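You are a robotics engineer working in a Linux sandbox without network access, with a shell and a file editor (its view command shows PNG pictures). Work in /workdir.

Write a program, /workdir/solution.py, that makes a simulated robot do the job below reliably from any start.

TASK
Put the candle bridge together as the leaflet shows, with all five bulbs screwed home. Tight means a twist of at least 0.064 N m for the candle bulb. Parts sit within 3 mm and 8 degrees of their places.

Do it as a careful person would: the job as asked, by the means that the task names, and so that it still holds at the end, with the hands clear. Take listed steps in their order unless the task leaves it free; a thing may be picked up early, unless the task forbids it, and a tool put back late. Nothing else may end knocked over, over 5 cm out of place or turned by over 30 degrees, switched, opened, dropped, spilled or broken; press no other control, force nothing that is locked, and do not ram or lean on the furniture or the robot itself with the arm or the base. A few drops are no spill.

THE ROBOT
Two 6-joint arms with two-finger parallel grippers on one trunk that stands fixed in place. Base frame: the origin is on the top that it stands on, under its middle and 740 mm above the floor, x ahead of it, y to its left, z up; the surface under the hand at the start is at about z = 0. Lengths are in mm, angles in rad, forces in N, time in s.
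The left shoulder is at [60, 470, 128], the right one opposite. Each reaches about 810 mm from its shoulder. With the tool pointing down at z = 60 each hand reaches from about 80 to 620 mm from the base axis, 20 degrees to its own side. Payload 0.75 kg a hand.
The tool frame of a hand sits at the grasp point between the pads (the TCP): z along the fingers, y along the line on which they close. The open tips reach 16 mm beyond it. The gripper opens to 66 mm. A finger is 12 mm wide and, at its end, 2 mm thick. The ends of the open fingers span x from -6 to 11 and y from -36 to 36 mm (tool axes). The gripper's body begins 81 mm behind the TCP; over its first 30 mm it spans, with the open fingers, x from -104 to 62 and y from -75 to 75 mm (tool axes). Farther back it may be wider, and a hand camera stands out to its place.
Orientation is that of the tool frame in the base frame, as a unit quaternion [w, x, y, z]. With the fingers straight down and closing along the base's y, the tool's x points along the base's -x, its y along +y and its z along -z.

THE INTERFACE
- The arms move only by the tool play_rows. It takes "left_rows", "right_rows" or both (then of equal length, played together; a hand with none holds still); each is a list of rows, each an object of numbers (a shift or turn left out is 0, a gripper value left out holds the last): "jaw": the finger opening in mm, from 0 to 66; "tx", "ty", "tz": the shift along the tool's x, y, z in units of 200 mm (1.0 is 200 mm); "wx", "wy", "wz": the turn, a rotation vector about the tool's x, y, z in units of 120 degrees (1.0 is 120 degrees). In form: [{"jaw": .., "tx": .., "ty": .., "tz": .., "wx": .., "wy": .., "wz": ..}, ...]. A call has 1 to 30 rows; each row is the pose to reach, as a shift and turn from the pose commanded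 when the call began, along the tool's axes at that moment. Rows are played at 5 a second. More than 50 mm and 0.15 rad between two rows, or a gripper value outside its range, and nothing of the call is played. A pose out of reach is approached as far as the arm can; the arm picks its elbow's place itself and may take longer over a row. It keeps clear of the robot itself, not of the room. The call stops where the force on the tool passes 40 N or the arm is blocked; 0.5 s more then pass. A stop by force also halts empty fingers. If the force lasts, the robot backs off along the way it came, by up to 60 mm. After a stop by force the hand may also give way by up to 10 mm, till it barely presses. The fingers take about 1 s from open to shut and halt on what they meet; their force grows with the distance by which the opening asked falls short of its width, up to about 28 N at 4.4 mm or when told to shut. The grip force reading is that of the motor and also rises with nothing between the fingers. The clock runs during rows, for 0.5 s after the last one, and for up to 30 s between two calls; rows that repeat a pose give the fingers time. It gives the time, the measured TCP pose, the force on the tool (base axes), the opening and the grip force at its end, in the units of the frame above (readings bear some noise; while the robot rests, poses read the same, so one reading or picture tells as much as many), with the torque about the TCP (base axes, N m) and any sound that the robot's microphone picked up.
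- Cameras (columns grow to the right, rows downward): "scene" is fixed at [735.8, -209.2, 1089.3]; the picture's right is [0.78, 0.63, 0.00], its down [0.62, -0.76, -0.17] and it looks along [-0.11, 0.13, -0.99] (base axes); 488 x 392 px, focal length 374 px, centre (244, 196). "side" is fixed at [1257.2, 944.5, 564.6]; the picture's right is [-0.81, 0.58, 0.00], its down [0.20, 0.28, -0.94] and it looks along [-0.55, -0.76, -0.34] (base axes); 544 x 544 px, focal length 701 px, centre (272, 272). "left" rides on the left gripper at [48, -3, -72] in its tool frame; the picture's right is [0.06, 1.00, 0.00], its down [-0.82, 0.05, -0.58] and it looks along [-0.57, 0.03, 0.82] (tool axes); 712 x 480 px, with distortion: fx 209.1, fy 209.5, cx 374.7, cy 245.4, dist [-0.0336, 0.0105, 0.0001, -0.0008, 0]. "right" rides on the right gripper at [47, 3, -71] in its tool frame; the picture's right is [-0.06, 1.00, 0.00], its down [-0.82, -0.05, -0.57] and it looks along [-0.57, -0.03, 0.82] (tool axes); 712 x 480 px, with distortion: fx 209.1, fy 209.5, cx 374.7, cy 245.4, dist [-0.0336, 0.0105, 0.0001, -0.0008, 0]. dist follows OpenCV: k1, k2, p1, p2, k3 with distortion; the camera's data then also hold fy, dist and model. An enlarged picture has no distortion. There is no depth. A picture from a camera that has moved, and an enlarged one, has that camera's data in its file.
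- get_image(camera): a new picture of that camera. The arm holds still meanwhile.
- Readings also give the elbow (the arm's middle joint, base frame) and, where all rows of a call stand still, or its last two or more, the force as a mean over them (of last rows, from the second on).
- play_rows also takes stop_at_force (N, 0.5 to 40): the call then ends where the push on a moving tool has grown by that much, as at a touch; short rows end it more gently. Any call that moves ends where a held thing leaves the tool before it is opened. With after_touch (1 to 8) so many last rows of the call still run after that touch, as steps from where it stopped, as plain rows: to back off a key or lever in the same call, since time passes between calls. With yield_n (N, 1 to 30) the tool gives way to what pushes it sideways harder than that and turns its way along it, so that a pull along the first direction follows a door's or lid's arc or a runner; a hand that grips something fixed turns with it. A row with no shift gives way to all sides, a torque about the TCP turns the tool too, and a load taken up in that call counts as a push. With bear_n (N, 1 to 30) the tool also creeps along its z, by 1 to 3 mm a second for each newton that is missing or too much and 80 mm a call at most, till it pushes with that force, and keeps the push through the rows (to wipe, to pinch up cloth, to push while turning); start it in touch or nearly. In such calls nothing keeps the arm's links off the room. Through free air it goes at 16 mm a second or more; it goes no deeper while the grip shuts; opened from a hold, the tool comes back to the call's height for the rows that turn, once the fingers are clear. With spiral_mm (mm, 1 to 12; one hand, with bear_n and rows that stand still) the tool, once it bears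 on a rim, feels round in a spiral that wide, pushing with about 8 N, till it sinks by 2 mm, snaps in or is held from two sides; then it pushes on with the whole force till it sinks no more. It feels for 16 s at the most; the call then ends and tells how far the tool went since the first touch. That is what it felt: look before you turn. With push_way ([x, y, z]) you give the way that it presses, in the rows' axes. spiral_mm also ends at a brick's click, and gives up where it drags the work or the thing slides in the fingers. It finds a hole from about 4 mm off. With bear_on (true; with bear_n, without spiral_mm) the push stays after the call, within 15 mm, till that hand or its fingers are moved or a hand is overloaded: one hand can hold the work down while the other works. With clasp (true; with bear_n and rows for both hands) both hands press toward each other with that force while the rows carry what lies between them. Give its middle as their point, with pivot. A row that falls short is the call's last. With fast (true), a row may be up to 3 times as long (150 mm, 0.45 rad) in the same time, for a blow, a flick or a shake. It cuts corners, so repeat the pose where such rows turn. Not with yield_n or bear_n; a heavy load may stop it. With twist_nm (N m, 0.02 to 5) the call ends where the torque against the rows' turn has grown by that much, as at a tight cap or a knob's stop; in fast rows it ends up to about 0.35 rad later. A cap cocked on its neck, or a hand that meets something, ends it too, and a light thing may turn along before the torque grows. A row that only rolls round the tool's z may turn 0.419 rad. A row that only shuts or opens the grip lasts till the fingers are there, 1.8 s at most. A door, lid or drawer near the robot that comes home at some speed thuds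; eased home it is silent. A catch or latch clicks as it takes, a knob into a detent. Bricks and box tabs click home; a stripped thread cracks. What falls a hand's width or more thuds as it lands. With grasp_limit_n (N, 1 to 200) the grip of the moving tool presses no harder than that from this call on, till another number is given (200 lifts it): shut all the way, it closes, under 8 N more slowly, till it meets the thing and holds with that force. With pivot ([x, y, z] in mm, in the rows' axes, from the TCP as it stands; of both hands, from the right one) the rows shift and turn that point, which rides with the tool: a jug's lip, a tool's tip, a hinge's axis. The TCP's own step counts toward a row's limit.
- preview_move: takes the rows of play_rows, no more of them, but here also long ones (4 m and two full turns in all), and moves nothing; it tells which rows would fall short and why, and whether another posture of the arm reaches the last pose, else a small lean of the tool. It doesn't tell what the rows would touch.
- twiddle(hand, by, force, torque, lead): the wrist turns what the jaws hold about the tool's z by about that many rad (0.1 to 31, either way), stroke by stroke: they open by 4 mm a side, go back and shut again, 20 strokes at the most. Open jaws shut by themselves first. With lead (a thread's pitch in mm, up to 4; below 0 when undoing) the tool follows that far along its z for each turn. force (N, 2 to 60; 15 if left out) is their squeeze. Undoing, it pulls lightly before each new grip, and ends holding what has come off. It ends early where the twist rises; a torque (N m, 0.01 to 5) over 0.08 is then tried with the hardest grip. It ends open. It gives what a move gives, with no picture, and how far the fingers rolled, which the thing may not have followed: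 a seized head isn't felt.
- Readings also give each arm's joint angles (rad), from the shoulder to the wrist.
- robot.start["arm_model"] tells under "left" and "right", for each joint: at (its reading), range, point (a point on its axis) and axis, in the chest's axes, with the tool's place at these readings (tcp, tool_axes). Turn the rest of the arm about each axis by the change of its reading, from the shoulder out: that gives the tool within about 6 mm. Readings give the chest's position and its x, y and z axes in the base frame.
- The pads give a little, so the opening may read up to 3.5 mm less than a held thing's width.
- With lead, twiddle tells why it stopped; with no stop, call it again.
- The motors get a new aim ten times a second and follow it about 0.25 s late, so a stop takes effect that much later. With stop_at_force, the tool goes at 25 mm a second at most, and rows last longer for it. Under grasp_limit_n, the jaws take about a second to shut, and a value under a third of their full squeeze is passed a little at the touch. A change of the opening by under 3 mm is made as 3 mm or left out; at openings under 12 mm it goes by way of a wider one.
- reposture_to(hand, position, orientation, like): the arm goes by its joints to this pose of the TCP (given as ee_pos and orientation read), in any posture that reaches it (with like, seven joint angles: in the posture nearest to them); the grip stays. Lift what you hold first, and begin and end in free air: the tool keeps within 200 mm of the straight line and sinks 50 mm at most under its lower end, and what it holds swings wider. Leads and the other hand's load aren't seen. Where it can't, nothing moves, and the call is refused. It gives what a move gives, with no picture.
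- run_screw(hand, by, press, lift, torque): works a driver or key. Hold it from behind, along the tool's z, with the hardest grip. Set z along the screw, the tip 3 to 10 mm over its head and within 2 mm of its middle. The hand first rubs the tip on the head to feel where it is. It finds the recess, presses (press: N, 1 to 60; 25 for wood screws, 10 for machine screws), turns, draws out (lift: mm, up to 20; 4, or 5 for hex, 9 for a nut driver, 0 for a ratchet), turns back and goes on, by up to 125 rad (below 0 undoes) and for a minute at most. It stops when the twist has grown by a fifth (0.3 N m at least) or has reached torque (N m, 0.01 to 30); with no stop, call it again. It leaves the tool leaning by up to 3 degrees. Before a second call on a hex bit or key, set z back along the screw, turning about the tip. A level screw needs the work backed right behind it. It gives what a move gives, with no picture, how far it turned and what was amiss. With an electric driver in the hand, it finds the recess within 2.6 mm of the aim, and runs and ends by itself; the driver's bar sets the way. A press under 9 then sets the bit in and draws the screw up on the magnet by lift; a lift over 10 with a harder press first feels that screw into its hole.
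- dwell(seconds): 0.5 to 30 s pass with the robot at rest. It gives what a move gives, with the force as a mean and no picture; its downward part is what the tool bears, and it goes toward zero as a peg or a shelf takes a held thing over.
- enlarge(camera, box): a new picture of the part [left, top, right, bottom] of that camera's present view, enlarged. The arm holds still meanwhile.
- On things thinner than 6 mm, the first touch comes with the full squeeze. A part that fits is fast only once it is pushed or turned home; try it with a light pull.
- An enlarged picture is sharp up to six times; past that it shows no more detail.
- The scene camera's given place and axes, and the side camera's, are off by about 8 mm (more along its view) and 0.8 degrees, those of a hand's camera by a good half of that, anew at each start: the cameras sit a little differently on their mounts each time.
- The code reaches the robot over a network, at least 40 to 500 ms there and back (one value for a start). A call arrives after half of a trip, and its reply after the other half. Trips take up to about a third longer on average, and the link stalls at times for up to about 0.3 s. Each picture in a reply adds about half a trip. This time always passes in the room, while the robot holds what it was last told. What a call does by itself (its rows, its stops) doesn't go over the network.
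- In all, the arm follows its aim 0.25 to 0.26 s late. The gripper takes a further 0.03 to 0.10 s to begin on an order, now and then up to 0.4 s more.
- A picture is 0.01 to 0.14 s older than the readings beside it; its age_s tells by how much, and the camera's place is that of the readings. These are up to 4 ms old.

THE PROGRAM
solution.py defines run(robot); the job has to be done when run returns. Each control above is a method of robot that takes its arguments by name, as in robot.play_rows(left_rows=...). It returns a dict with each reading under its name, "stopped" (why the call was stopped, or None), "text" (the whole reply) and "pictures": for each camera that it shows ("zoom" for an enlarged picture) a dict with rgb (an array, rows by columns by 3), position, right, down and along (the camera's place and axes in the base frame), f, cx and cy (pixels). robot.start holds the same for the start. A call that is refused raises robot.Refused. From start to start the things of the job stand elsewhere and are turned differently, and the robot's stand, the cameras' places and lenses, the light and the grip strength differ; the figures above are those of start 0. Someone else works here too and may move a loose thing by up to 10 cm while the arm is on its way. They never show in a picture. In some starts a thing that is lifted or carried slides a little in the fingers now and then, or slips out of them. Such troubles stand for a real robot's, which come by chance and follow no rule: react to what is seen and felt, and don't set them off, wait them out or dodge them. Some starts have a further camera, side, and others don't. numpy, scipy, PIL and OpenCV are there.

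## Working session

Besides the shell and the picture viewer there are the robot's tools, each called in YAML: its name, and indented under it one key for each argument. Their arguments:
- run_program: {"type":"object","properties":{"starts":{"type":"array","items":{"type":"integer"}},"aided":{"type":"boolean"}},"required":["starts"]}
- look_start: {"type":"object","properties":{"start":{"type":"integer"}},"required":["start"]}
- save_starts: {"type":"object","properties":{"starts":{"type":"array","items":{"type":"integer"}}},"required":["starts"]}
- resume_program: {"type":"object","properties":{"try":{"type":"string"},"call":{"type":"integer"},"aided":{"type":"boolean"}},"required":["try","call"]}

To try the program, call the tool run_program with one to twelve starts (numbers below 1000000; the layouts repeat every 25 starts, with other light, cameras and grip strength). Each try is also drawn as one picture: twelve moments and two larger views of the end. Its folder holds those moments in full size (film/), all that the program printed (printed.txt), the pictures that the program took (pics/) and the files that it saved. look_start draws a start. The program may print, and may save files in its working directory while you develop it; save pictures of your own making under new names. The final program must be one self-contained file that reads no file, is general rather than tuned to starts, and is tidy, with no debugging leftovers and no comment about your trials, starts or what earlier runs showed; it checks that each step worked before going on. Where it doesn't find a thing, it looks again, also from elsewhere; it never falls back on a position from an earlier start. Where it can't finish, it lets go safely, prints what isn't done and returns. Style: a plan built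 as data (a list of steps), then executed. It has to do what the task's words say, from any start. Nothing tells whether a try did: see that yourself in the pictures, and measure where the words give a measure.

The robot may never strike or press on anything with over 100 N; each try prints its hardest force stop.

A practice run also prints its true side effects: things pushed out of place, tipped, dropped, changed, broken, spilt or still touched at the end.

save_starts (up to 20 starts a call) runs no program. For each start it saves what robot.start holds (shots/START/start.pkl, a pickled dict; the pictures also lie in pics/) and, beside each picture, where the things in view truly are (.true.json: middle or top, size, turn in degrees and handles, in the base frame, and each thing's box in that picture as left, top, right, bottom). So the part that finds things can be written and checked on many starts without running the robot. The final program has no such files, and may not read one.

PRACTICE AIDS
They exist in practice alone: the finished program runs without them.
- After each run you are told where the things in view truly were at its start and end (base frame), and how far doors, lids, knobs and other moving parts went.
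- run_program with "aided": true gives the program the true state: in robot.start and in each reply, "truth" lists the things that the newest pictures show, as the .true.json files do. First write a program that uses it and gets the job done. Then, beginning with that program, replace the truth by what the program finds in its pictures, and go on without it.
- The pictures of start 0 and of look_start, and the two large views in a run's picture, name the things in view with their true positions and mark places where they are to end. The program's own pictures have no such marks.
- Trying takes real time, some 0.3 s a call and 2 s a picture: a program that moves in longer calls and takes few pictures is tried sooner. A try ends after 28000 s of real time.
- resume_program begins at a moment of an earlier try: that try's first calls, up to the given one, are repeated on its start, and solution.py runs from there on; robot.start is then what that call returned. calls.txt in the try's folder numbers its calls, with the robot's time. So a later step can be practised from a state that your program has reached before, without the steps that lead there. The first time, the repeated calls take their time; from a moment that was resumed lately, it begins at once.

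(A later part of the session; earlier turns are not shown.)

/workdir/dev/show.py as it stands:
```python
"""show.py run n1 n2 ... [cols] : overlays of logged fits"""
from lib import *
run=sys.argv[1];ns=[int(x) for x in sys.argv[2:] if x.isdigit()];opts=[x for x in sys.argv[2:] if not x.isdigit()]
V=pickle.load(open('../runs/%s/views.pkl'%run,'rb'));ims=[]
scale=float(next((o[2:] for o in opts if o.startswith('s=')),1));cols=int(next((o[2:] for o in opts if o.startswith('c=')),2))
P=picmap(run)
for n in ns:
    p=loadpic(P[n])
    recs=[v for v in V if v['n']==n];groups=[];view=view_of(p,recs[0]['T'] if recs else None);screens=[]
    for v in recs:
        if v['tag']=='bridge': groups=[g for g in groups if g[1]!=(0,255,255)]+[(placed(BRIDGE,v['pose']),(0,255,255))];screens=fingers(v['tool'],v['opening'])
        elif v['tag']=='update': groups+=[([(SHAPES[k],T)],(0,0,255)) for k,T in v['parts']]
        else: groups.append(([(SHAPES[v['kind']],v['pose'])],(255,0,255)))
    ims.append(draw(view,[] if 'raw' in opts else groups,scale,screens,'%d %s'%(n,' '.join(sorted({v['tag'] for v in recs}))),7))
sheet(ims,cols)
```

```bash
cd /workdir/dev; W=150 ./L 047_start418 983 1114 | grep -v "check_seats\|bulb_depth\|settle" | cut -c1-140; grep -h heard ../runs/047_start*/log.txt | grep -o "heard.*" | sort | uniq -c
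```

```text
 983 1578 check_grip bulb True n114/0.71 n113/0.74 [-0.3 0.3 -1.4] 0.5
 983 1578 INSERT bulb bridge[-20 0] h25/36 jaw32 q [-0.9 0.5 1.2 -0. 0.9 -0. ]
 985 1582 check_grip bulb True n75/0.69 n74/0.68 n76/0.69 n74/0.68 n76/0.71 [-0.2 0.3 0.1] 0.5
 985 1582 bridge n430 f0.78 l0.71 [-1.6 -0.3 -0.1] [ 0. 0.1 -0.1]
 987 1587 grip 0 17.1 Tq [0.05, 0.06, -0.06] F [6.3, -8.3, 1.2]
 988 1587 check_grip bulb True n82/0.70 n83/0.70 n84/0.70 n97/0.37 n82/0.61 n49/0.55 n99/0.33 n47/0.53 [ 0.3 -0.3 -0.3] 0.8
 988 1587 bridge n543 f0.80 l0.61 [0.1 0.1 0. ] [-0.1 -0. -0.1]
 995 1595 ease 9.2/0.2/2/9 7.4/0.4/2/8 7.4/0.6/2/8 3.1/0.5/1/10 0.1/0.7/0/8 0.1/0.8/-1/2 miss [-0.3 0.7 0.1] F [2.4, -1.6, -1.5]
 996 1595 check_grip bulb True n76/0.71 n74/0.71 [-0.2 0.1 -0.1] 0.5
 996 1595 let go, foot off rest [-0.5 0.7 -0.1] F [2.4, -1.6, -1.5]
 996 1595 before opening Tq [-0.03, -0.07, -0.01] F [2.4, -1.6, -1.5]
 997 1597 grip 32 31.8 Tq [0.08, 0.06, -0.06] F [3.3, -4.7, 0.3]
 999 1599 bridge n447 f0.80 l0.51 [-0.3 0.1 -1.2] [-0.2 -0.2 -0.1]
 999 1599 seats True []
 999 1599 SCREW bridge[-20 0]
 999 1599 stroke right h19/35 from -248 arc 128
1003 1614 bridge n209 f0.81 l0.54 [ 1.2 -0.2 0.8] [-0.2 -0. 0. ]
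1003 1614 depth 4.71 [454.1 5.4 157.2]
1006 1617 bridge n261 f0.83 l0.57 [2. 0.4 0.2] [-0.1 0.2 -0. ]
1006 1617 depth 4.15 [454.5 5.5 156.9]
1011 1623 grip 0 16.4 Tq [0.01, -0.04, -0.1] F [-1.6, -2.3, -0.6]
1012 1629 before opening Tq [-0.11, 0.0, 0.08] F [-4.2, -8.6, 1.2]
1013 1631 grip 32 32.5 Tq [-0.05, 0.05, 0.01] F [4.0, 6.1, 2.3]
1013 1631 turned 2.23 of 2.23 False off [0.2 0.2 8.8]
1017 1638 bridge n297 f0.83 l0.46 [0.1 0.1 0.8] [-0.2 0.1 0. ]
1017 1638 depth 5.08 [454.5 5.3 157.2]
1022 1644 grip 0 16.4 Tq [0.01, -0.03, 0.01] F [-0.3, -0.3, 0.3]
1023 1653 before opening Tq [0.09, 0.06, 0.12] F [-3.9, -9.9, -0.1]
1024 1654 grip 32 32.5 Tq [0.02, 0.06, 0.08] F [-3.9, -9.0, -2.5]
1024 1654 turned 2.23 of 2.23 False off [-1.2 1.8 0.1]
1026 1660 bridge n326 f0.83 l0.48 [0.6 0. 1.1] [-0.1 0.1 0.1]
1026 1660 depth 5.78 [454.5 5.7 157.3]
1031 1666 grip 0 16.8 Tq [0.0, -0.12, 0.02] F [-2.8, -2.2, 0.0]
1032 1672 before opening Tq [0.03, 0.11, 0.09] F [-3.6, -10.7, -4.3]
1033 1673 grip 32 31.8 Tq [0.05, 0.04, 0.05] F [-4.9, -10.5, -2.0]
1033 1673 turned 2.23 of 2.23 False off [-2.1 0.4 -0.8]
1035 1679 bridge n328 f0.83 l0.50 [ 0.4 -0.1 0.9] [-0.1 0.1 0.1]
1035 1679 depth 6.42 [454.4 5.5 157.3]
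1041 1684 bridge n363 f0.84 l0.48 [0.4 0.3 0.5] [-0.1 0.1 0.1]
1041 1684 depth 6.39 [454.5 5.5 157.1]
1046 1689 grip 0 16.4 Tq [-0.16, -0.08, 0.0] F [9.0, 7.5, 3.6]
1047 1697 before opening Tq [0.06, 0.14, 0.07] F [-4.6, -11.4, -0.6]
1048 1698 grip 32 32.5 Tq [-0.05, 0.06, 0.01] F [2.0, 4.4, 1.0]
1048 1698 turned 2.23 of 2.23 False off [-0.5 2. 3.2]
1052 1705 bridge n568 f0.85 l0.46 [ 0.2 -0.9 1. ] [-0.1 0.1 0.1]
1052 1705 depth 7.33 [454.1 5.2 157.3]
1057 1711 grip 0 16.4 Tq [0.21, -0.04, 0.02] F [-9.3, -6.0, -3.6]
1058 1718 before opening Tq [0.04, -0.11, 0.11] F [-2.2, -8.6, 0.0]
1059 1719 grip 32 32.5 Tq [-0.02, -0.09, 0.01] F [-4.9, -9.3, -3.1]
1059 1719 turned 2.23 of 2.23 False off [-1.4 -0.4 1. ]
1062 1725 bridge n297 f0.83 l0.42 [ 0.1 -0.7 0.4] [-0.1 0.2 0.1]
1062 1725 depth 7.67 [454. 4.9 157. ]
1067 1731 grip 0 16.4 Tq [-0.02, 0.0, -0.03] F [2.2, 3.7, 0.7]
1068 1740 before opening Tq [0.15, 0.07, 0.08] F [-3.5, -9.3, -0.6]
1069 1741 grip 32 31.5 Tq [0.12, 0.0, 0.01] F [-5.0, -8.7, -3.0]
1069 1741 turned 2.23 of 2.23 False off [-2.2 0.6 2.5]
1073 1749 bridge n303 f0.82 l0.50 [-0.3 -1.3 0.5] [ 0. -0. 0.1]
1073 1749 depth 7.94 [454.1 4.6 157. ]
1078 1754 grip 0 16.4 Tq [0.01, 0.19, 0.06] F [6.1, 5.6, 0.6]
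1079 1764 before opening Tq [-0.03, 0.06, 0.09] F [-6.3, -10.5, -0.1]
1080 1765 grip 32 31.5 Tq [0.04, 0.03, 0.03] F [-4.6, -9.6, -3.7]
1080 1765 turned 2.23 of 2.23 False off [-1.4 2.3 2.3]
1082 1771 bridge n362 f0.84 l0.42 [ 0.5 -1.8 0.5] [0.2 0.3 0.2]
1082 1771 depth 8.82 [454.3 4.9 157.1]
1087 1776 grip 0 16.4 Tq [0.0, -0.13, 0.01] F [-2.5, -1.7, -0.4]
1088 1782 before opening Tq [0.0, 0.08, 0.05] F [-7.3, -13.5, 0.6]
1089 1784 grip 32 32.5 Tq [-0.05, 0.02, -0.01] F [-0.3, 0.3, 0.8]
1089 1784 turned 2.23 of 2.23 False off [-1.5 0.7 -0.2]
1091 1790 bridge n314 f0.86 l0.66 [ 1.4 -1.4 0.9] [ 0.2 0.5 -0. ]
1091 1790 depth 9.54 [454.6 4.9 157.2]
1095 1795 grip 0 16.4 Tq [-0.09, 0.09, 0.04] F [6.6, 4.2, 7.6]
1096 1799 REPLY stopped in row 14 (right hand): the torque grew by the amount asked; the commanded pose is now the measured on []
1096 1799 before opening Tq [-0.13, 0.05, -0.18] F [0.1, 1.5, 3.0]
1097 1800 grip 32 32.2 Tq [-0.01, 0.04, -0.03] F [-0.6, -0.1, -0.3]
1097 1800 turned 1.25 of 2.23 True off [-0.4 0.5 -0.4]
1101 1805 bridge n562 f0.87 l0.69 [0.7 0.3 1. ] [-0.1 0.1 -0.1]
1101 1805 depth 10.05 [454.2 5.2 157.3]
1106 1812 grip 0 16.4 Tq [-0.01, -0.11, -0.14] F [-5.7, -3.8, -0.4]
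1107 1813 REPLY stopped in row 4 (right hand): the torque grew by the amount asked; the commanded pose is now the measured one []
1107 1813 before opening Tq [0.02, -0.14, -0.23] F [-6.1, -3.7, 0.6]
1108 1815 grip 32 32.5 Tq [-0.07, 0.03, -0.02] F [-2.6, -3.2, -0.5]
1108 1815 turned 0.19 of 2.23 True off [-2.1 0.3 3. ]
1112 1818 bridge n365 f0.86 l0.64 [0.6 0.8 0.3] [-0.1 0.2 -0. ]
1112 1818 depth 9.95 [454.3 5. 157. ]
1114 1821 bridge n183 f0.63 l0.25 [-0.3 2.8 -0.2] [0.7 0.1 0.3]
1114 1821 seats False [('cup', 0, 1), ('sleeve', 0, 1), ('bulb', 0, 1)]
1114 1821 INSPECT cup
```

```bash
cd /workdir/dev; python3 show.py 047_start418 985 996 999 1003 1017 1052 1091 1112 1114 1118 1130 1134 c=3 s=0.7 raw 2>&1 | tail -1
```

```text
KeyError: 1130
```

View /workdir/m.png

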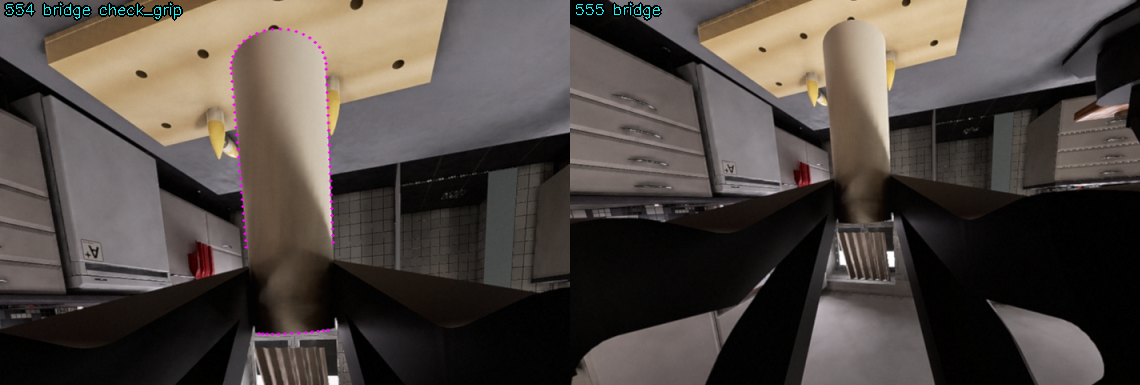

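```bash
cd /workdir/dev; sed -i 's/^    p=loadpic(P\[n\])/    n=min((k for k in P if k>=n));p=loadpic(P[n])/' show.py; python3 show.py 047_start418 985 996 999 1003 1017 1052 1091 1112 1114 1118 1134 1152 c=3 s=0.62 raw 2>&1 | tail -1
```

```text
(no output)
```

View /workdir/m.png

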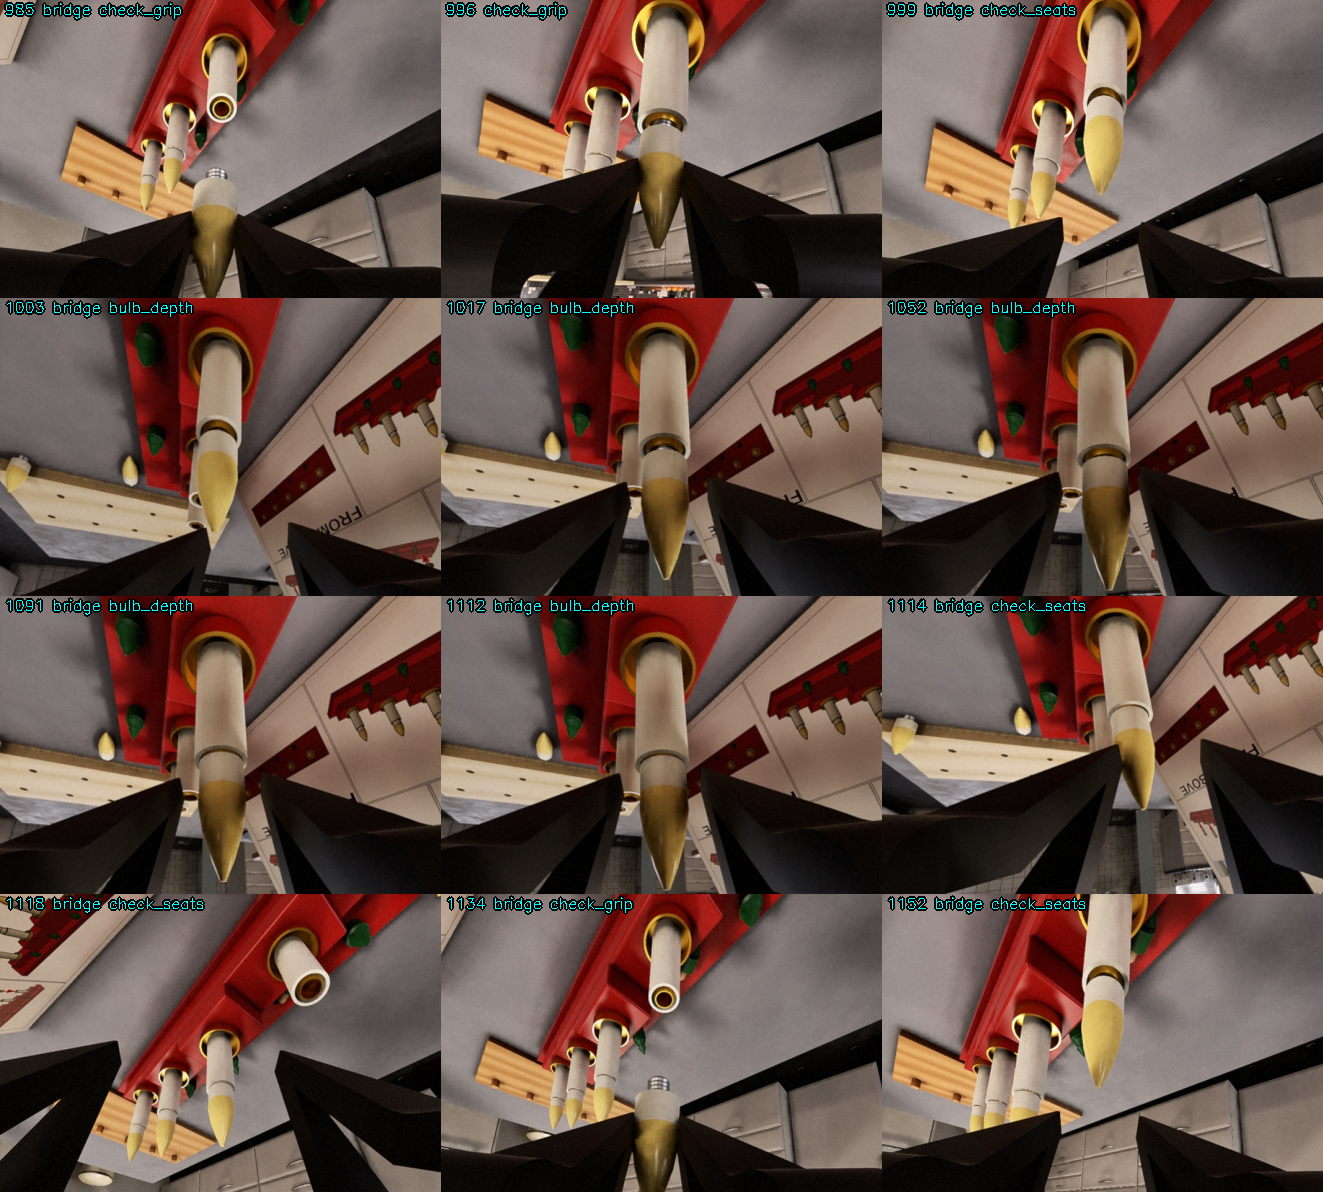

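```bash
cd /workdir; ls; wc -l src/*; cat src/i_job.py
```

```text
dev
lay.py
layouts.txt
log.txt
m.png
m1.png
m2.png
mont.py
pics
runs
shots
solution.py
solution_v6_plain.py
src
src_v1
src_v2
src_v3
src_v4
src_v5
src_v6
src_v7
src_v8
src_v9
start0
   311 src/a_geom.py
    67 src/b_models.py
   298 src/c_vision.py
   250 src/d_arm.py
   104 src/e_scene.py
   350 src/f_parts.py
   150 src/g_world.py
   430 src/h_plan.py
   647 src/i_job.py
    50 src/j_run.py
  2657 total


# ---------------------------------------------------------------- the skills

# A bulb sinks by LEAD for each radian that it is turned; TIGHT is the twist, in N m, that it is turned home with.
# A turn back by UNSCREW frees one that only stands in a socket from the start of the thread.
LEAD, TIGHT, UNSCREW = 1.8 / (2 * np.pi), 0.08, 0.3
# Views of the bridge from which an arm learns its errors: a place in the bridge's frame, then tilt, roll and swing.
LESSONS = (((-20, 150, 230), 10, 0, 0), ((0, 110, 230), 25, 70, 0), ((-10, 60, 240), 35, 150, 0),
           ((10, 180, 200), 20, -80, -50), ((-40, 120, 220), 35, -20, 45), ((0, 100, 220), 15, -150, 0),
           ((-20, 200, 170), 45, 0, -20))
# Where on the table the scene camera, and then the hands' cameras, look for parts that are not on the boards.
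FAR_CORNERS = ((330, 0), (620, 0), (380, -540), (620, -540), (380, 540), (620, 540))
SEARCH_PLACES = ((480, 250), (360, 150), (610, 130), (360, 340), (540, 370), (680, 280), (450, 520), (640, 500),
                 (360, 20), (580, 10), (220, 330))
# Where to try next when a part does not go in: along the camera's bearing, and across it. A tree looks a little
# nearer than it is, so it is aimed short.
PROBES = ((0, 0), (-1.2, 0), (0.8, 0), (-2.6, 0), (-0.6, 1.4), (-0.6, -1.4), (2.0, 0), (-4.0, 0))
AIM_SHORT = {'tree': 0.8, 'cup': 0.0, 'sleeve': 0.0, 'bulb': 0.0}
# How a part may have slid between the pads: how widely to seek it, and about what lean.
SLIDES = ((1, 0), (1, 0), (2, 0), (3.5, 0), (2.5, 25), (2.5, -25), (2.5, 50), (2.5, -50))


def reaching(arm, p, tilt=0, roll=0, swing=0):
    bearing = np.arctan2(p[1] - arm.shoulder[1], p[0] - arm.shoulder[0])
    return pose(tool_axes(bearing + swing * arm.outward * DEG, tilt * DEG, roll * DEG), p)


def parking(arm):
    return reaching(arm, (260, 660 * arm.outward, 290))


def apart(A, B):
    """How far apart two level poses put the ends of a long fixture."""
    return max(dist(apply(A, end)[:2], apply(B, end)[:2]) for end in ((0, 200, 0), (0, -200, 0)))


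class Job:
    """Looking, carrying and screwing, with what is known so far."""

    def __init__(self, robot):
        self.robot, self.arms = robot, [Arm(robot, side) for side in ('left', 'right')]
        self.world = self.scene_pose = None
        self.parked, self.stale, self.shaken, self.reviewed = set(), True, False, False

    # ------------------------------------------------------------ moving

    def go(self, arm, T, without=()):
        """Bring a hand to a pose along a clear way, with the other one parked."""
        for other in self.arms:
            if other is not arm:
                self.park(other)
        self.travel(arm, T, without)

    def travel(self, arm, T, without=()):
        legs = route(Room(self.world, without), arm, T)
        if not legs:
            raise Mishap(f'no clear way for the {arm.side} arm')
        self.parked.discard(arm)
        self.reviewed = False
        arm.play(np.vstack([paced(leg, step) for leg, step in zip(legs, (22, 32, 18)) if len(leg) > 1]))

    def park(self, arm):
        if arm not in self.parked:
            if self.world:
                self.travel(arm, parking(arm))
            else:
                arm.follow(arm.joints_for(parking(arm))[None])
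            self.parked.add(arm)

    def hover(self, arm, tool):
        back = clear_above(Room(self.world), arm, shifted(tool, -65 * tool[:3, 2]), 3)
        self.go(arm, back if back[2, 3] < tool[2, 3] + 150 else arm.tool_at(column(arm, tool)[8]))

    def recover(self):
        """After a mishap: notice what has left a hand, and let go of anything that is not being carried."""
        for arm in self.arms:
            if arm.held and arm.grip(0, arm.held.squeeze) < arm.held.width - 6:
                arm.held, self.stale = None, True
            if not arm.held and arm.jaw == 0:
                arm.grip(arm.opening + 10)
            if socket := self.socket_of(arm):
                self.draw_out(arm, socket)
        self.shaken = False

    def withdraw(self):
        """Lay down what a hand holds, and take both hands away."""
        for arm in self.arms:
            if arm.held:
                arm.held.seat = arm.held.spot = None
                self.put(arm)
            self.park(arm)

    # ------------------------------------------------------------ looking

    def survey(self):
        """Find the fixtures and the loose parts with the scene camera."""
        for arm in self.arms:
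            self.park(arm)
        view = scene_mosaic(self.robot, self.scene_pose)
        fixtures = find_fixtures(view, self.world is None)
        if not fixtures:
            raise Mishap('the bridge is not in sight')
        if self.world:
            self.world.adopt({name: T for name, T in fixtures.items() if apart(T, self.world.fixtures[name]) > 5})
        else:
            self.world, self.scene_pose = World(fixtures), view.T
        for name in ('rack', 'stand'):
            self.world.update(view, fixtures[name][:3, 3] - (40, 0, 0), 250, phantoms=self.world.phantoms)
        self.world.find_aboard(view)
        for x, y in FAR_CORNERS:
            around = np.array([x, y, 0.0])
            if self.world.short_of() or any(dist(part.centre, around) < 150 for part in self.world.loose()):
                self.world.update(view, around, 170, phantoms=self.world.phantoms)
        self.world.review(view)
        self.stale, self.reviewed = False, True

    def look_for(self, seat):
        """Find a loose part for a seat: with the scene camera, or else with the hands' cameras."""
        if not self.reviewed:
            self.survey()
        if not self.is_at_hand(seat):
            self.search(seat.kind)

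    def search(self, kind):
        """Look about with the hands' cameras until a loose part of a kind is found."""
        for arm in self.arms if kind in STAND_HOLES else self.arms[::-1]:
            for x, y in SEARCH_PLACES:
                at = np.array([x, y * arm.outward, 10.0])
                if self.look_from_afar(arm, at):
                    self.world.update(arm.look(1.6, at), at, 120, self.in_the_way(arm))
                if self.world.loose(kind):
                    return
        self.world.phantoms.clear()

    def look_from_afar(self, arm, at, aside=0.0):
        arm.spread_fingers()
        T = viewpoint(Room(self.world), arm, at, self.world.solids('bridge', 'leaflet'), aside)
        if T is not None:
            self.go(arm, T)
        return T is not None

    @staticmethod
    def in_the_way(arm):
        held = [(arm.held.part.shape, arm.tool @ arm.held.grip)] if arm.held else []
        return fingers(arm.tool, arm.opening) + held

    def fit_bridge(self, arm, view, about, spread):
        """The bridge's pose as one picture shows it."""
        T = self.world.fixtures['bridge']
        screens = self.in_the_way(arm) + self.world.solids('leaflet')
        base = self.world.solids('bridge')[:1]
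        parts = [part.solid for part in self.world.parts if clearance(base, part.centre) < 160]
        for search in (True, False):
            change = T @ inverse(self.world.fixtures['bridge'])
            fit = fit_edges(view, placed(BRIDGE, T), about, spread, screens + placed(parts, change), search)
            T = fit.moved(T)
        return T, fit

    def calibrate(self, arm):
        """Learn what is amiss in an arm's readings from views of the bridge."""
        arm.forget()
        arm.spread_fingers()
        bridge = self.world.fixtures['bridge']
        for place, tilt, roll, swing in LESSONS:
            T = reaching(arm, apply(bridge, np.multiply(place, (1, arm.outward, 1))), tilt, roll, swing)
            self.go(arm, shifted(clear_above(Room(self.world), arm, shifted(T, -15 * UP)), 15 * UP))
            view = arm.look(1.6)
            if not arm.sightings:
                known = self.world.solids(*FIXTURES) + self.in_the_way(arm)
                view.balance = arm.balance = grey_balance(view, known)
            seen, fit = self.fit_bridge(arm, view, view.eye.copy(), arm.camera_spread() * 1.5 + spread_of(0.5, 0.002))
            if fit.is_good and fit.count > 250:
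                arm.learn(bridge @ inverse(seen) @ view.T, fit.cov)
        arm.calibrated = len(arm.sightings) >= 5
        if not arm.calibrated:
            self.stale = True
            raise Mishap(f'the {arm.side} camera did not find the bridge')

    def find_bridge(self, arm, view, at):
        """The bridge's pose about a point of it, if it is seen; what is known of it follows if it has moved."""
        known = self.world.fixtures['bridge']
        for shift, angle in ((1.5, 0.006), (8.0, 0.03)):
            T, fit = self.fit_bridge(arm, view, at, spread_of((shift, shift, 1.0), (0.004, 0.004, angle)))
            if fit.is_good:
                if fit.count > 250 and apart(T, known) > 1.5:
                    self.world.adopt({'bridge': level_pose(T)})
                return T
            if fit.found > 0.6 and dist(apply(T @ inverse(known), at), at) < 3:
                return T
        return None

    def need_bridge(self, arm, view, at):
        T = self.find_bridge(arm, view, at)
        arm.misses = arm.misses + 1 if T is None else 0
        if T is None:
            self.stale, arm.calibrated = arm.misses > 1, arm.misses < 6 or bool(arm.held)
            raise Mishap('the bridge is not where it was')
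        return T

    @staticmethod
    def fit_part(view, shape, T, spread, screens, search=True):
        centre = apply(T, shape.centre)
        close = view.around(centre, shape.radius + 12, 0.15)
        fit = fit_edges(close, [(shape, T)], centre, spread, screens, search, 1.2)
        return fit.moved(T), fit

    def pinpoint(self, arm, view, part):
        """Fit a loose part to its edges; says whether they are there."""
        others = [other.solid for other in self.world.parts if 0 < dist(other.centre, part.centre) < 90]
        screens = self.in_the_way(arm) + others + self.world.solids('bridge', 'rack', 'stand')
        T, fit = self.fit_part(view, part.shape, part.T, part.leeway(), screens)
        part.exact = fit.found > 0.42
        if part.exact:
            part.T, part.doubts = T, 0
            if not part.spot:
                part.lift_onto(self.world.terrain, view.eye)
        return part.exact

    def check_grip(self, arm, view, screens=()):
        """See how the part lies in the hand: as it did when last steady, or else slid."""
        carry, R = arm.held, np.kron(np.eye(2), arm.tool[:3, :3])
        screens, best = fingers(arm.tool, arm.opening) + list(screens), (0, None, None, 0)
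        for k, (scale, lean) in enumerate(SLIDES):
            guess = arm.tool @ nudged(carry.steady_grip, np.r_[0, 0, 0, 0, lean * DEG, 0], PAD)
            spread = R @ spread_of((1.5 * scale, 0.7, 1.5 * scale), (0.02, 0.06 * scale, 0.02))
            T, fit = self.fit_part(view, carry.part.shape, guess, spread, screens, k > 0)
            grip = inverse(arm.tool) @ T
            slide = dist(apply(grip @ inverse(carry.steady_grip), PAD), PAD)
            slide += 20 * angle_between(grip[:3, 2], carry.steady_grip[:3, 2])
            worth = fit.count * dist(fit.about + fit.twist[:3], view.eye) * (fit.found - 0.3) / (1 + slide / 50)
            best = max(best, (worth, grip, slide, fit.found), key=lambda entry: entry[0])
            if k and best[3] > 0.7:
                break
        _, grip, slide, found = best
        if found > 0.42:
            carry.grip, carry.steady_grip = grip, grip if slide > 3.5 else carry.steady_grip
        return found > 0.42

    def check_seats(self, arm, part):
        """Look at a part on the bridge, and compare it and all others in plain sight with their places."""
        view = arm.look(1.8, part.centre)
        bridge = self.find_bridge(arm, view, part.centre)
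        for seen in self.world.aboard() if bridge is not None else ():
            others = [other.solid for other in self.world.parts if other is not seen]
            change = bridge @ inverse(self.world.fixtures['bridge'])
            due, screens = change @ seen.T, self.in_the_way(arm) + others + placed(BRIDGE, bridge)
            T, fit = self.fit_part(view, seen.shape, due, seen.leeway(), screens)
            if fit.count < (25 if seen is part else 40) or angle_between(view.eye - seen.centre, UP) < 15 * DEG:
                continue
            if seen.seated:
                home = fit.found > 0.45 and dist(T[:3, 3], due[:3, 3]) < 2.8 and angle_between(T[:3, 2], UP) < 7 * DEG
                seen.doubts = max(seen.doubts - 1, 0) if home else min(seen.doubts + 1, 3)
                seen.checked = not seen.doubts
            elif fit.found > 0.45:
                seen.T, seen.exact = inverse(change) @ T, True

    def inspect(self, kind):
        """Look from up to four sides at each doubtful seated part of a kind; one that is amiss is sought anew."""
        for aside, part in itertools.product((0.0, 1.6, -1.6, 3.1), self.world.seated(kind)):
            at = part.centre + (0.6 * part.shape.r + 5) * directions(np.pi / 2, np.pi + aside)
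            arm = self.arms[int(part.centre[1] < 0)]
            if not part.checked and self.look_from_afar(arm, at, aside):
                self.check_seats(arm, part)
        for part in self.world.seated(kind):
            if not part.checked and part.doubts >= 2:
                if self.world.is_covered(part):
                    print(f'A {kind} does not seem to sit well, and other parts are on top of it.')
                else:
                    self.world.drop(part)
                    self.stale = True
            part.checked = True

    # ------------------------------------------------------------ carrying

    def follow_part(self, carry, part):
        """Move a planned grip along with a part that was seen anew; says whether it still serves."""
        planned, T = carry.tool @ carry.grip, part.T
        if part.kind == 'sleeve' and T[:3, 2] @ planned[:3, 2] < 0:
            T = T @ pose(rot_y(np.pi), (0, 0, part.shape.top))
        if dist(T[:3, 3], planned[:3, 3]) > 12 or angle_between(T[:3, 2], planned[:3, 2]) > 10 * DEG:
            return False
        tools = np.array([nudged(carried_along(carry.tool, planned, T), np.r_[0, 0, 0, T[:3, 2] * a], T[:3, 3])
                          for a in np.array([0, 2, -2, 4, -4, 8, -8]) * DEG])
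        cost, jaws = judge(Room(self.world, [part]), carry.arm, tools, carry.width, 12.0)
        k = np.argmin(cost + 0.01 * np.arange(len(tools)))
        carry.part, carry.tool, carry.jaw = part, tools[k], jaws[k]
< truncated lines 324-369 >
... a {part.kind} reads {arm.opening} mm')
        except Mishap:
            self.world.snags.append(carry.tool)
            self.stale = True
            raise
        carry.grip = carry.steady_grip = centred(inverse(arm.tool) @ carry.tool @ carry.grip)
        arm.held = carry
        self.world.drop(part)
        self.lift(arm)
        self.check_grip(arm, arm.look(2.5, apply(arm.tool @ carry.grip, part.shape.centre)))
        carry.steady_grip = carry.grip

    def socket_of(self, arm):
        """The socket that a held bulb is in, if any."""
        seats = SEATS['bulb'] if arm.held and arm.held.part.kind == 'bulb' else ()
        return next((seat for seat in seats if dist(arm.load_foot, seat.pose(self.world, 5)[:3, 3]) < 5), None)

    def depth_in(self, arm, socket):
        """How deep the held bulb is in a socket, even of a lifted bridge; in doubt it is taken to be in there."""
        view = arm.look(1.5, arm.load_foot)
        self.check_grip(arm, view)
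        bridge, fit = self.fit_bridge(arm, view, arm.load_foot, spread_of((3, 3, 5), 0.02))
        return apply(bridge, socket.mouth)[2] - arm.load_foot[2] if fit.is_good else socket.let_go

    def lift(self, arm):
        if socket := self.socket_of(arm):
            self.draw_out(arm, socket)
        else:
            arm.follow(column(arm, arm.tool)[1:4], 9)

    def draw_out(self, arm, socket):
        """Turn a held bulb back and lift it from a socket. If the thread holds it, it is set back and left there."""
        start, at_rest = arm.tool, arm.command
        turned = arm.line(start, nudged(start, np.r_[UP, UNSCREW * UP], arm.load_foot))
        can_turn = within_limits(turned).all() and Room(self.world).cost(arm, turned, arm.opening).max() < np.inf
        for _ in range(3):
            if can_turn:
                arm.follow(turned, 9, touching=True)
            arm.follow(column(arm, arm.tool)[1:4], 9, touching=True)
            if self.depth_in(arm, socket) < -12:
                return
            arm.send(np.linspace(arm.command, at_rest, 10))
            arm.slide(start, 6, touching=True)
            if self.depth_in(arm, socket) > 1.5:
                break
        self.leave_at(arm, socket, SCREW_JAW, True)
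        raise Mishap('the thread of a socket holds the bulb, so it is left there')

    def put(self, arm):
        """Bring the held part to its spot, or to the best one that its true grip allows."""
        carry = arm.held
        carry.failures += 1
        if carry.failures > 3:
            carry.seat = carry.spot = None
        planner = Planner(self.world, self.arms, carry.part.kind, carry.seat)
        spot, tool, jaw = planner.leave(carry) or self.any_rest(arm)
        if spot.fixture and spot not in self.world.visited:
            self.world.visited.append(spot)
        try:
            if not spot.fixture:
                self.set_down(arm, spot, tool, jaw)
            elif self.insert(arm, spot, tool, jaw, planner.room):
                self.leave_at(arm, spot, jaw, spot is carry.seat)
        except Mishap:
            self.world.snags.append(tool)
            raise

    def leave_at(self, arm, spot, jaw, for_good):
        part = self.let_go(arm, jaw, spot.pose(self.world, spot.at_rest))
        part.spot, part.seated = spot, for_good
        arm.follow(column(arm, arm.tool)[1:6], 14)
        self.check_seats(arm, part)

    def any_rest(self, arm):
        """A pose in which the hand can let go of its part just over the table, however the part lies in it."""
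        room, carry = Room(self.world), arm.held
        spots = table_spots(self.world, room, carry.part.kind, True)
        spot = min(spots, key=lambda spot: dist(spot.mouth, arm.shoulder))
        tool = reaching(arm, spot.mouth * (1, 1, 0))
        tool[2, 3] = max(18, 1 - apply(tool @ carry.grip, carry.part.shape.corners)[:, 2].min())
        T = tool @ carry.grip
        return Spot(carry.part.kind, None, T[:3, 3], axis=T[:3, 2]), tool, min(carry.width + 20, WIDE_OPEN)

    def let_go(self, arm, jaw, T):
        part, arm.held = Part(arm.held.part.kind, T), None
        self.world.add(part)
        arm.grip(jaw)
        return part

    def set_down(self, arm, spot, tool, jaw):
        """Lower the held part onto the table and let go."""
        carry, T = arm.held, spot.pose(self.world, 0)
        self.go(arm, shifted(tool, 25 * UP))
        self.check_grip(arm, arm.look(2.5, apply(arm.tool @ carry.grip, carry.part.shape.centre)))
        tool = carried_along(tool, tool @ carry.grip, T)
        tool[2, 3] += max(0, 2 - Room.points(arm, arm.joints_for(tool)[None], jaw)[0, :, 2].min())
        arm.slide(shifted(tool, 10 * UP), 6)
        arm.ease(PAD, apply(tool, PAD) - 1.5 * UP, -UP, 3, 0, 3)
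        self.let_go(arm, jaw, T)
        arm.follow(column(arm, arm.tool)[1:4], 9)

    def insert(self, arm, spot, tool, jaw, room):
        """Line the held part up over a hole or post, feel it in and lower it; gives up if its grip no longer serves.

        A part that only just dips has met the rim's slope, and is pushed on from where that has led it."""
        carry, kind = arm.held, spot.kind
        mouth = spot.pose(self.world, 0)[:3, 3]

        def look():
            view = arm.look(1.8, (mouth + apply(arm.tool, PAD)) / 2)
            if not self.check_grip(arm, view, self.world.solids('bridge')):
                raise Mishap(f'the {kind} is not seen in the hand')
            return view

        def at_depth(depth):
            return carried_along(tool, tool @ carry.grip, pose(p=mouth - depth * UP))

        def depth_now():
            return mouth[2] - arm.load_foot[2]

        def deepest():
            depths = np.linspace(spot.let_go, spot.at_rest + (1 if kind in STAND_HOLES else -4), 10)
            way = arm.joints_for(np.array([at_depth(depth) for depth in depths]))
            roomy = (room.cost(arm, way, jaw) < 0.5) & within_limits(way)
            return depths[max(np.argmin(np.r_[roomy, False]) - 1, 0)]

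        self.hover(arm, at_depth(-ABOVE))
        bridge = self.find_bridge(arm, look(), mouth)
        mouth = apply(self.need_bridge(arm, arm.look(1.2, mouth), mouth) if bridge is None else bridge, spot.mouth)
        self.go(arm, at_depth(-ABOVE - 2))
        if kind == 'bulb':
            arm.grip(0, ENTRY_SQUEEZE)
        for along, across in PROBES:
            mouth = apply(self.need_bridge(arm, look(), mouth), spot.mouth)
            mouth += rot_z(np.arctan2(*(mouth - arm.camera[:3, 3])[1::-1])) @ (along - AIM_SHORT[kind], across, 0)
            if judge(room, arm, at_depth(min(spot.let_go, 7))[None], carry.width - 4, 10.0)[0][0] == np.inf:
                return False
            arm.slide(at_depth(-9), 4)
            arm.ease(carry.grip[:3, 3], mouth - 5 * UP, -UP, 2, 6)
            look()
            if 0.9 < depth_now() < 3:
                mouth[:2] = arm.load_foot[:2]
                arm.ease(carry.grip[:3, 3], mouth - 5 * UP, -UP, 2, 0, 1.5)
                look()
            if depth_now() > 2.2:
                height, depth = apply(inverse(carry.grip), PAD)[2], deepest()
                if kind != 'bulb':
                    arm.ease(apply(carry.grip, height * UP), mouth + (height - depth) * UP, -UP, 2 + depth / 8, 0, 1.5)
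                if depth_now() > spot.enough:
                    return True
            self.lift(arm)
            arm.slide(at_depth(-ABOVE - 2), 8)
        raise Mishap(f'the {kind} does not go in')

    def plan_carry(self, seat):
        """The next carry towards filling a seat: of a part for it, or of one that is in the way."""
        world, parts = self.world, self.world.loose(seat.kind)

        def first_carry(*without):
            return Planner(world, self.arms, seat.kind, seat, without).first_carry(parts)

        carry = first_carry() if world.is_free(seat) else None
        if carry:
            carry.seat = seat
            return carry
        marks = [part.centre for part in parts] + [seat.pose(world, 0)[:3, 3]]
        gaps = {other: min(dist(other.centre, mark) or np.inf for mark in marks) for other in world.loose()}
        for other in sorted(gaps, key=gaps.get)[:4]:
            if not carry and gaps[other] < 120 and first_carry(other):
                carry = Planner(world, self.arms, other.kind).first_carry([other])
        return carry

    def fill(self, seat):
        """One move towards filling a seat: put down what a hand holds, or else take a part."""
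        laden = [arm for arm in self.arms if arm.held]
        if laden:
            self.put(laden[0])
        elif carry := self.plan_carry(seat):
            self.take(carry)
        else:
            self.work_free(seat)

    def work_free(self, seat):
        """No part for a seat can be gripped: look closer at each, and if that is so, shove one to a better place."""
        for part in self.world.loose(seat.kind):
            self.look_closer(part)
        if self.plan_carry(seat):
            return
        for part in sorted(self.world.loose(seat.kind), key=lambda part: part.failures):
            if part.exact and (shove := best_shove(self.world, self.arms, part)):
                return self.shove(part, *shove)
        raise Mishap(f'no {seat.kind} can be taken')

    def shove(self, part, arm, tool, shift):
        """Lower the fingertips behind a part and push it along by a shift, or as far as it goes freely."""
        arm.jaw, start, way = SHOVE_JAW, apply(tool, PAD), unit(shift)
        self.go(arm, arm.tool_at(column(arm, tool)[4]))
        arm.slide(raised(tool, 22), 8)
        part.exact = False
        if arm.ease(PAD, start, unit(start - apply(raised(tool, 22), PAD)), 5, 8, 1.2) < 3.5:
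            left = arm.ease(PAD, start + shift + 6 * way, way, 5, dist(shift), 1.5)
            part.T = shifted(part.T, max(dist(shift) - left, 0) * way)
        arm.follow(column(arm, arm.tool)[1:4], 9)
        self.look_closer(part)

    def look_closer(self, part):
        arm, was = self.arms[int(part.centre[1] < 0)], part.centre
        part.failures += 1
        if self.look_from_afar(arm, was + 8 * UP, part.failures * 1.3):
            view = arm.look(2, was)
            for found in self.world.update(view, was, 70, self.in_the_way(arm)):
                self.pinpoint(arm, view, found)

    # ------------------------------------------------------------ screwing

    def bulb_depth(self, arm, bulb):
        """The mouth of a bulb's socket, on the bulb's own axis, and how deep the bulb is in it."""
        view = arm.look(1.8, bulb.T[:3, 3])
        bridge = self.need_bridge(arm, view, bulb.T[:3, 3])
        mouth = (apply(bridge, bulb.spot.mouth) + bulb.spot.pose(self.world, 0)[:3, 3]) / 2
        T, fit = self.fit_part(view, bulb.shape, pose(p=(*mouth[:2], bulb.T[2, 3])), spread_of((1.2, 1.2, 1.5), 0.02),
                               self.in_the_way(arm) + placed(BRIDGE, bridge))
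        bulb.doubts = bulb.doubts + 1 if fit.found < 0.45 else 0
        if bulb.doubts:
            bulb.checked = False
            raise Mishap('a bulb is not seen in its socket')
        depth = mouth[2] - T[2, 3]
        bulb.T = bulb.spot.pose(self.world, depth)
        return T[:3, 3] + depth * UP, depth

    def screw(self, seat):
        """Turn a bulb clockwise in strokes until it is seen to be down and keeps resisting, or the pads slip."""
        bulb = self.world.in_seat(seat)
        if bulb.doubts and not bulb.checked:
            self.inspect('bulb')
            return
        stroke = longest_stroke(Room(self.world, [bulb]), self.arms, seat.pose(self.world, BULB_HOME))
        if not stroke:
            raise Mishap('no hand can turn the bulb')
        arm, grip, start, arc = stroke
        start += np.arctan2(self.world.fixtures['bridge'][1, 0], self.world.fixtures['bridge'][0, 0])

        def tools(turns, depths):
            return pose(rot_z(start - turns), mouth - np.multiply.outer(depths, UP)) @ inverse(grip)

        mouth, arm.jaw = seat.pose(self.world, 0)[:3, 3], SCREW_JAW
        self.go(arm, raised(tools(0.0, 0.0), 35))
        mouth, depth = self.bulb_depth(arm, bulb)
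        turned, history, firmness = 0.0, [], 0
        while turned < 50 and len(history) < 40:
            arm.settle(tools(0.0, depth), (1.5, 1.5, 2), PAD, 2)
            mouth, depth = self.bulb_depth(arm, bulb)
            history.append((turned, depth))
            resists = firmness >= 3 and depth > BULB_HOME - 0.3 * min(firmness + 1, 8)
            slips = depth > BULB_HOME - 1.5 and any(turned - then > 14 and depth - was < 1 for then, was in history)
            if resists or slips:
                bulb.tight = bulb.checked = True
                break
            turns = np.linspace(0, min(arc, max(BULB_HOME - depth, 0) / LEAD + 2.9), 60)
            depths = np.minimum(depth + turns * LEAD, max(depth, BULB_HOME))
            if dist(arm.settle(tools(0.0, depth), (0.7, 0.7, 1.2), grip[:3, 3], 4)) > 4:
                continue
            press = 0.7 if depth > BULB_ENGAGED else 3.0
            k, stalled = self.stroke(arm, arm.joints_for(tools(turns, depths + press)))
            firmness = firmness + (2 if turns[k] < 0.6 else 1) if stalled else 0
            turned, depth = turned + turns[k], depths[k]
            arm.follow(arm.joints_for(tools(turns[k::-1], np.full(k + 1, depth))))
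        arm.follow(column(arm, arm.tool)[1:6], 14)
        if not bulb.tight:
            raise Mishap('the bulb does not go home')
        self.check_seats(arm, bulb)

    @staticmethod
    def stroke(arm, path):
        """Grip a bulb, turn it along a joint path and let go; gives the point reached and whether the twist rose."""
        if abs(arm.grip(0, SCREW_SQUEEZE) - 16.5) > 3:
            raise Mishap('the fingers missed the bulb')
        try:
            arm.play(paced(path), touching=True, twist_nm=TIGHT)
            stalled = False
        except Stopped:
            stalled = True
        arm.grip(SCREW_JAW)
        return int(np.abs(path - arm.q).sum(1).argmin()), stalled

    # ------------------------------------------------------------ what is done

    def is_steady(self):
        return not self.shaken

    def is_surveyed(self):
        return not self.stale

    @staticmethod
    def is_calibrated(arm):
        return arm.calibrated

    def is_filled(self, seat):
        return bool(self.world and self.world.in_seat(seat))

    def is_at_hand(self, seat):
        laden = any(arm.held for arm in self.arms)
        return self.is_filled(seat) or laden or bool(self.world and self.world.loose(seat.kind))

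    def is_tight(self, seat):
        return self.is_filled(seat) and self.world.in_seat(seat).tight

    def is_inspected(self, kind):
        return all(self.is_filled(seat) and self.world.in_seat(seat).checked for seat in SEATS[kind])

    def is_reviewed(self):
        return self.reviewed

    def is_withdrawn(self):
        return all(arm in self.parked and not arm.held for arm in self.arms)
```

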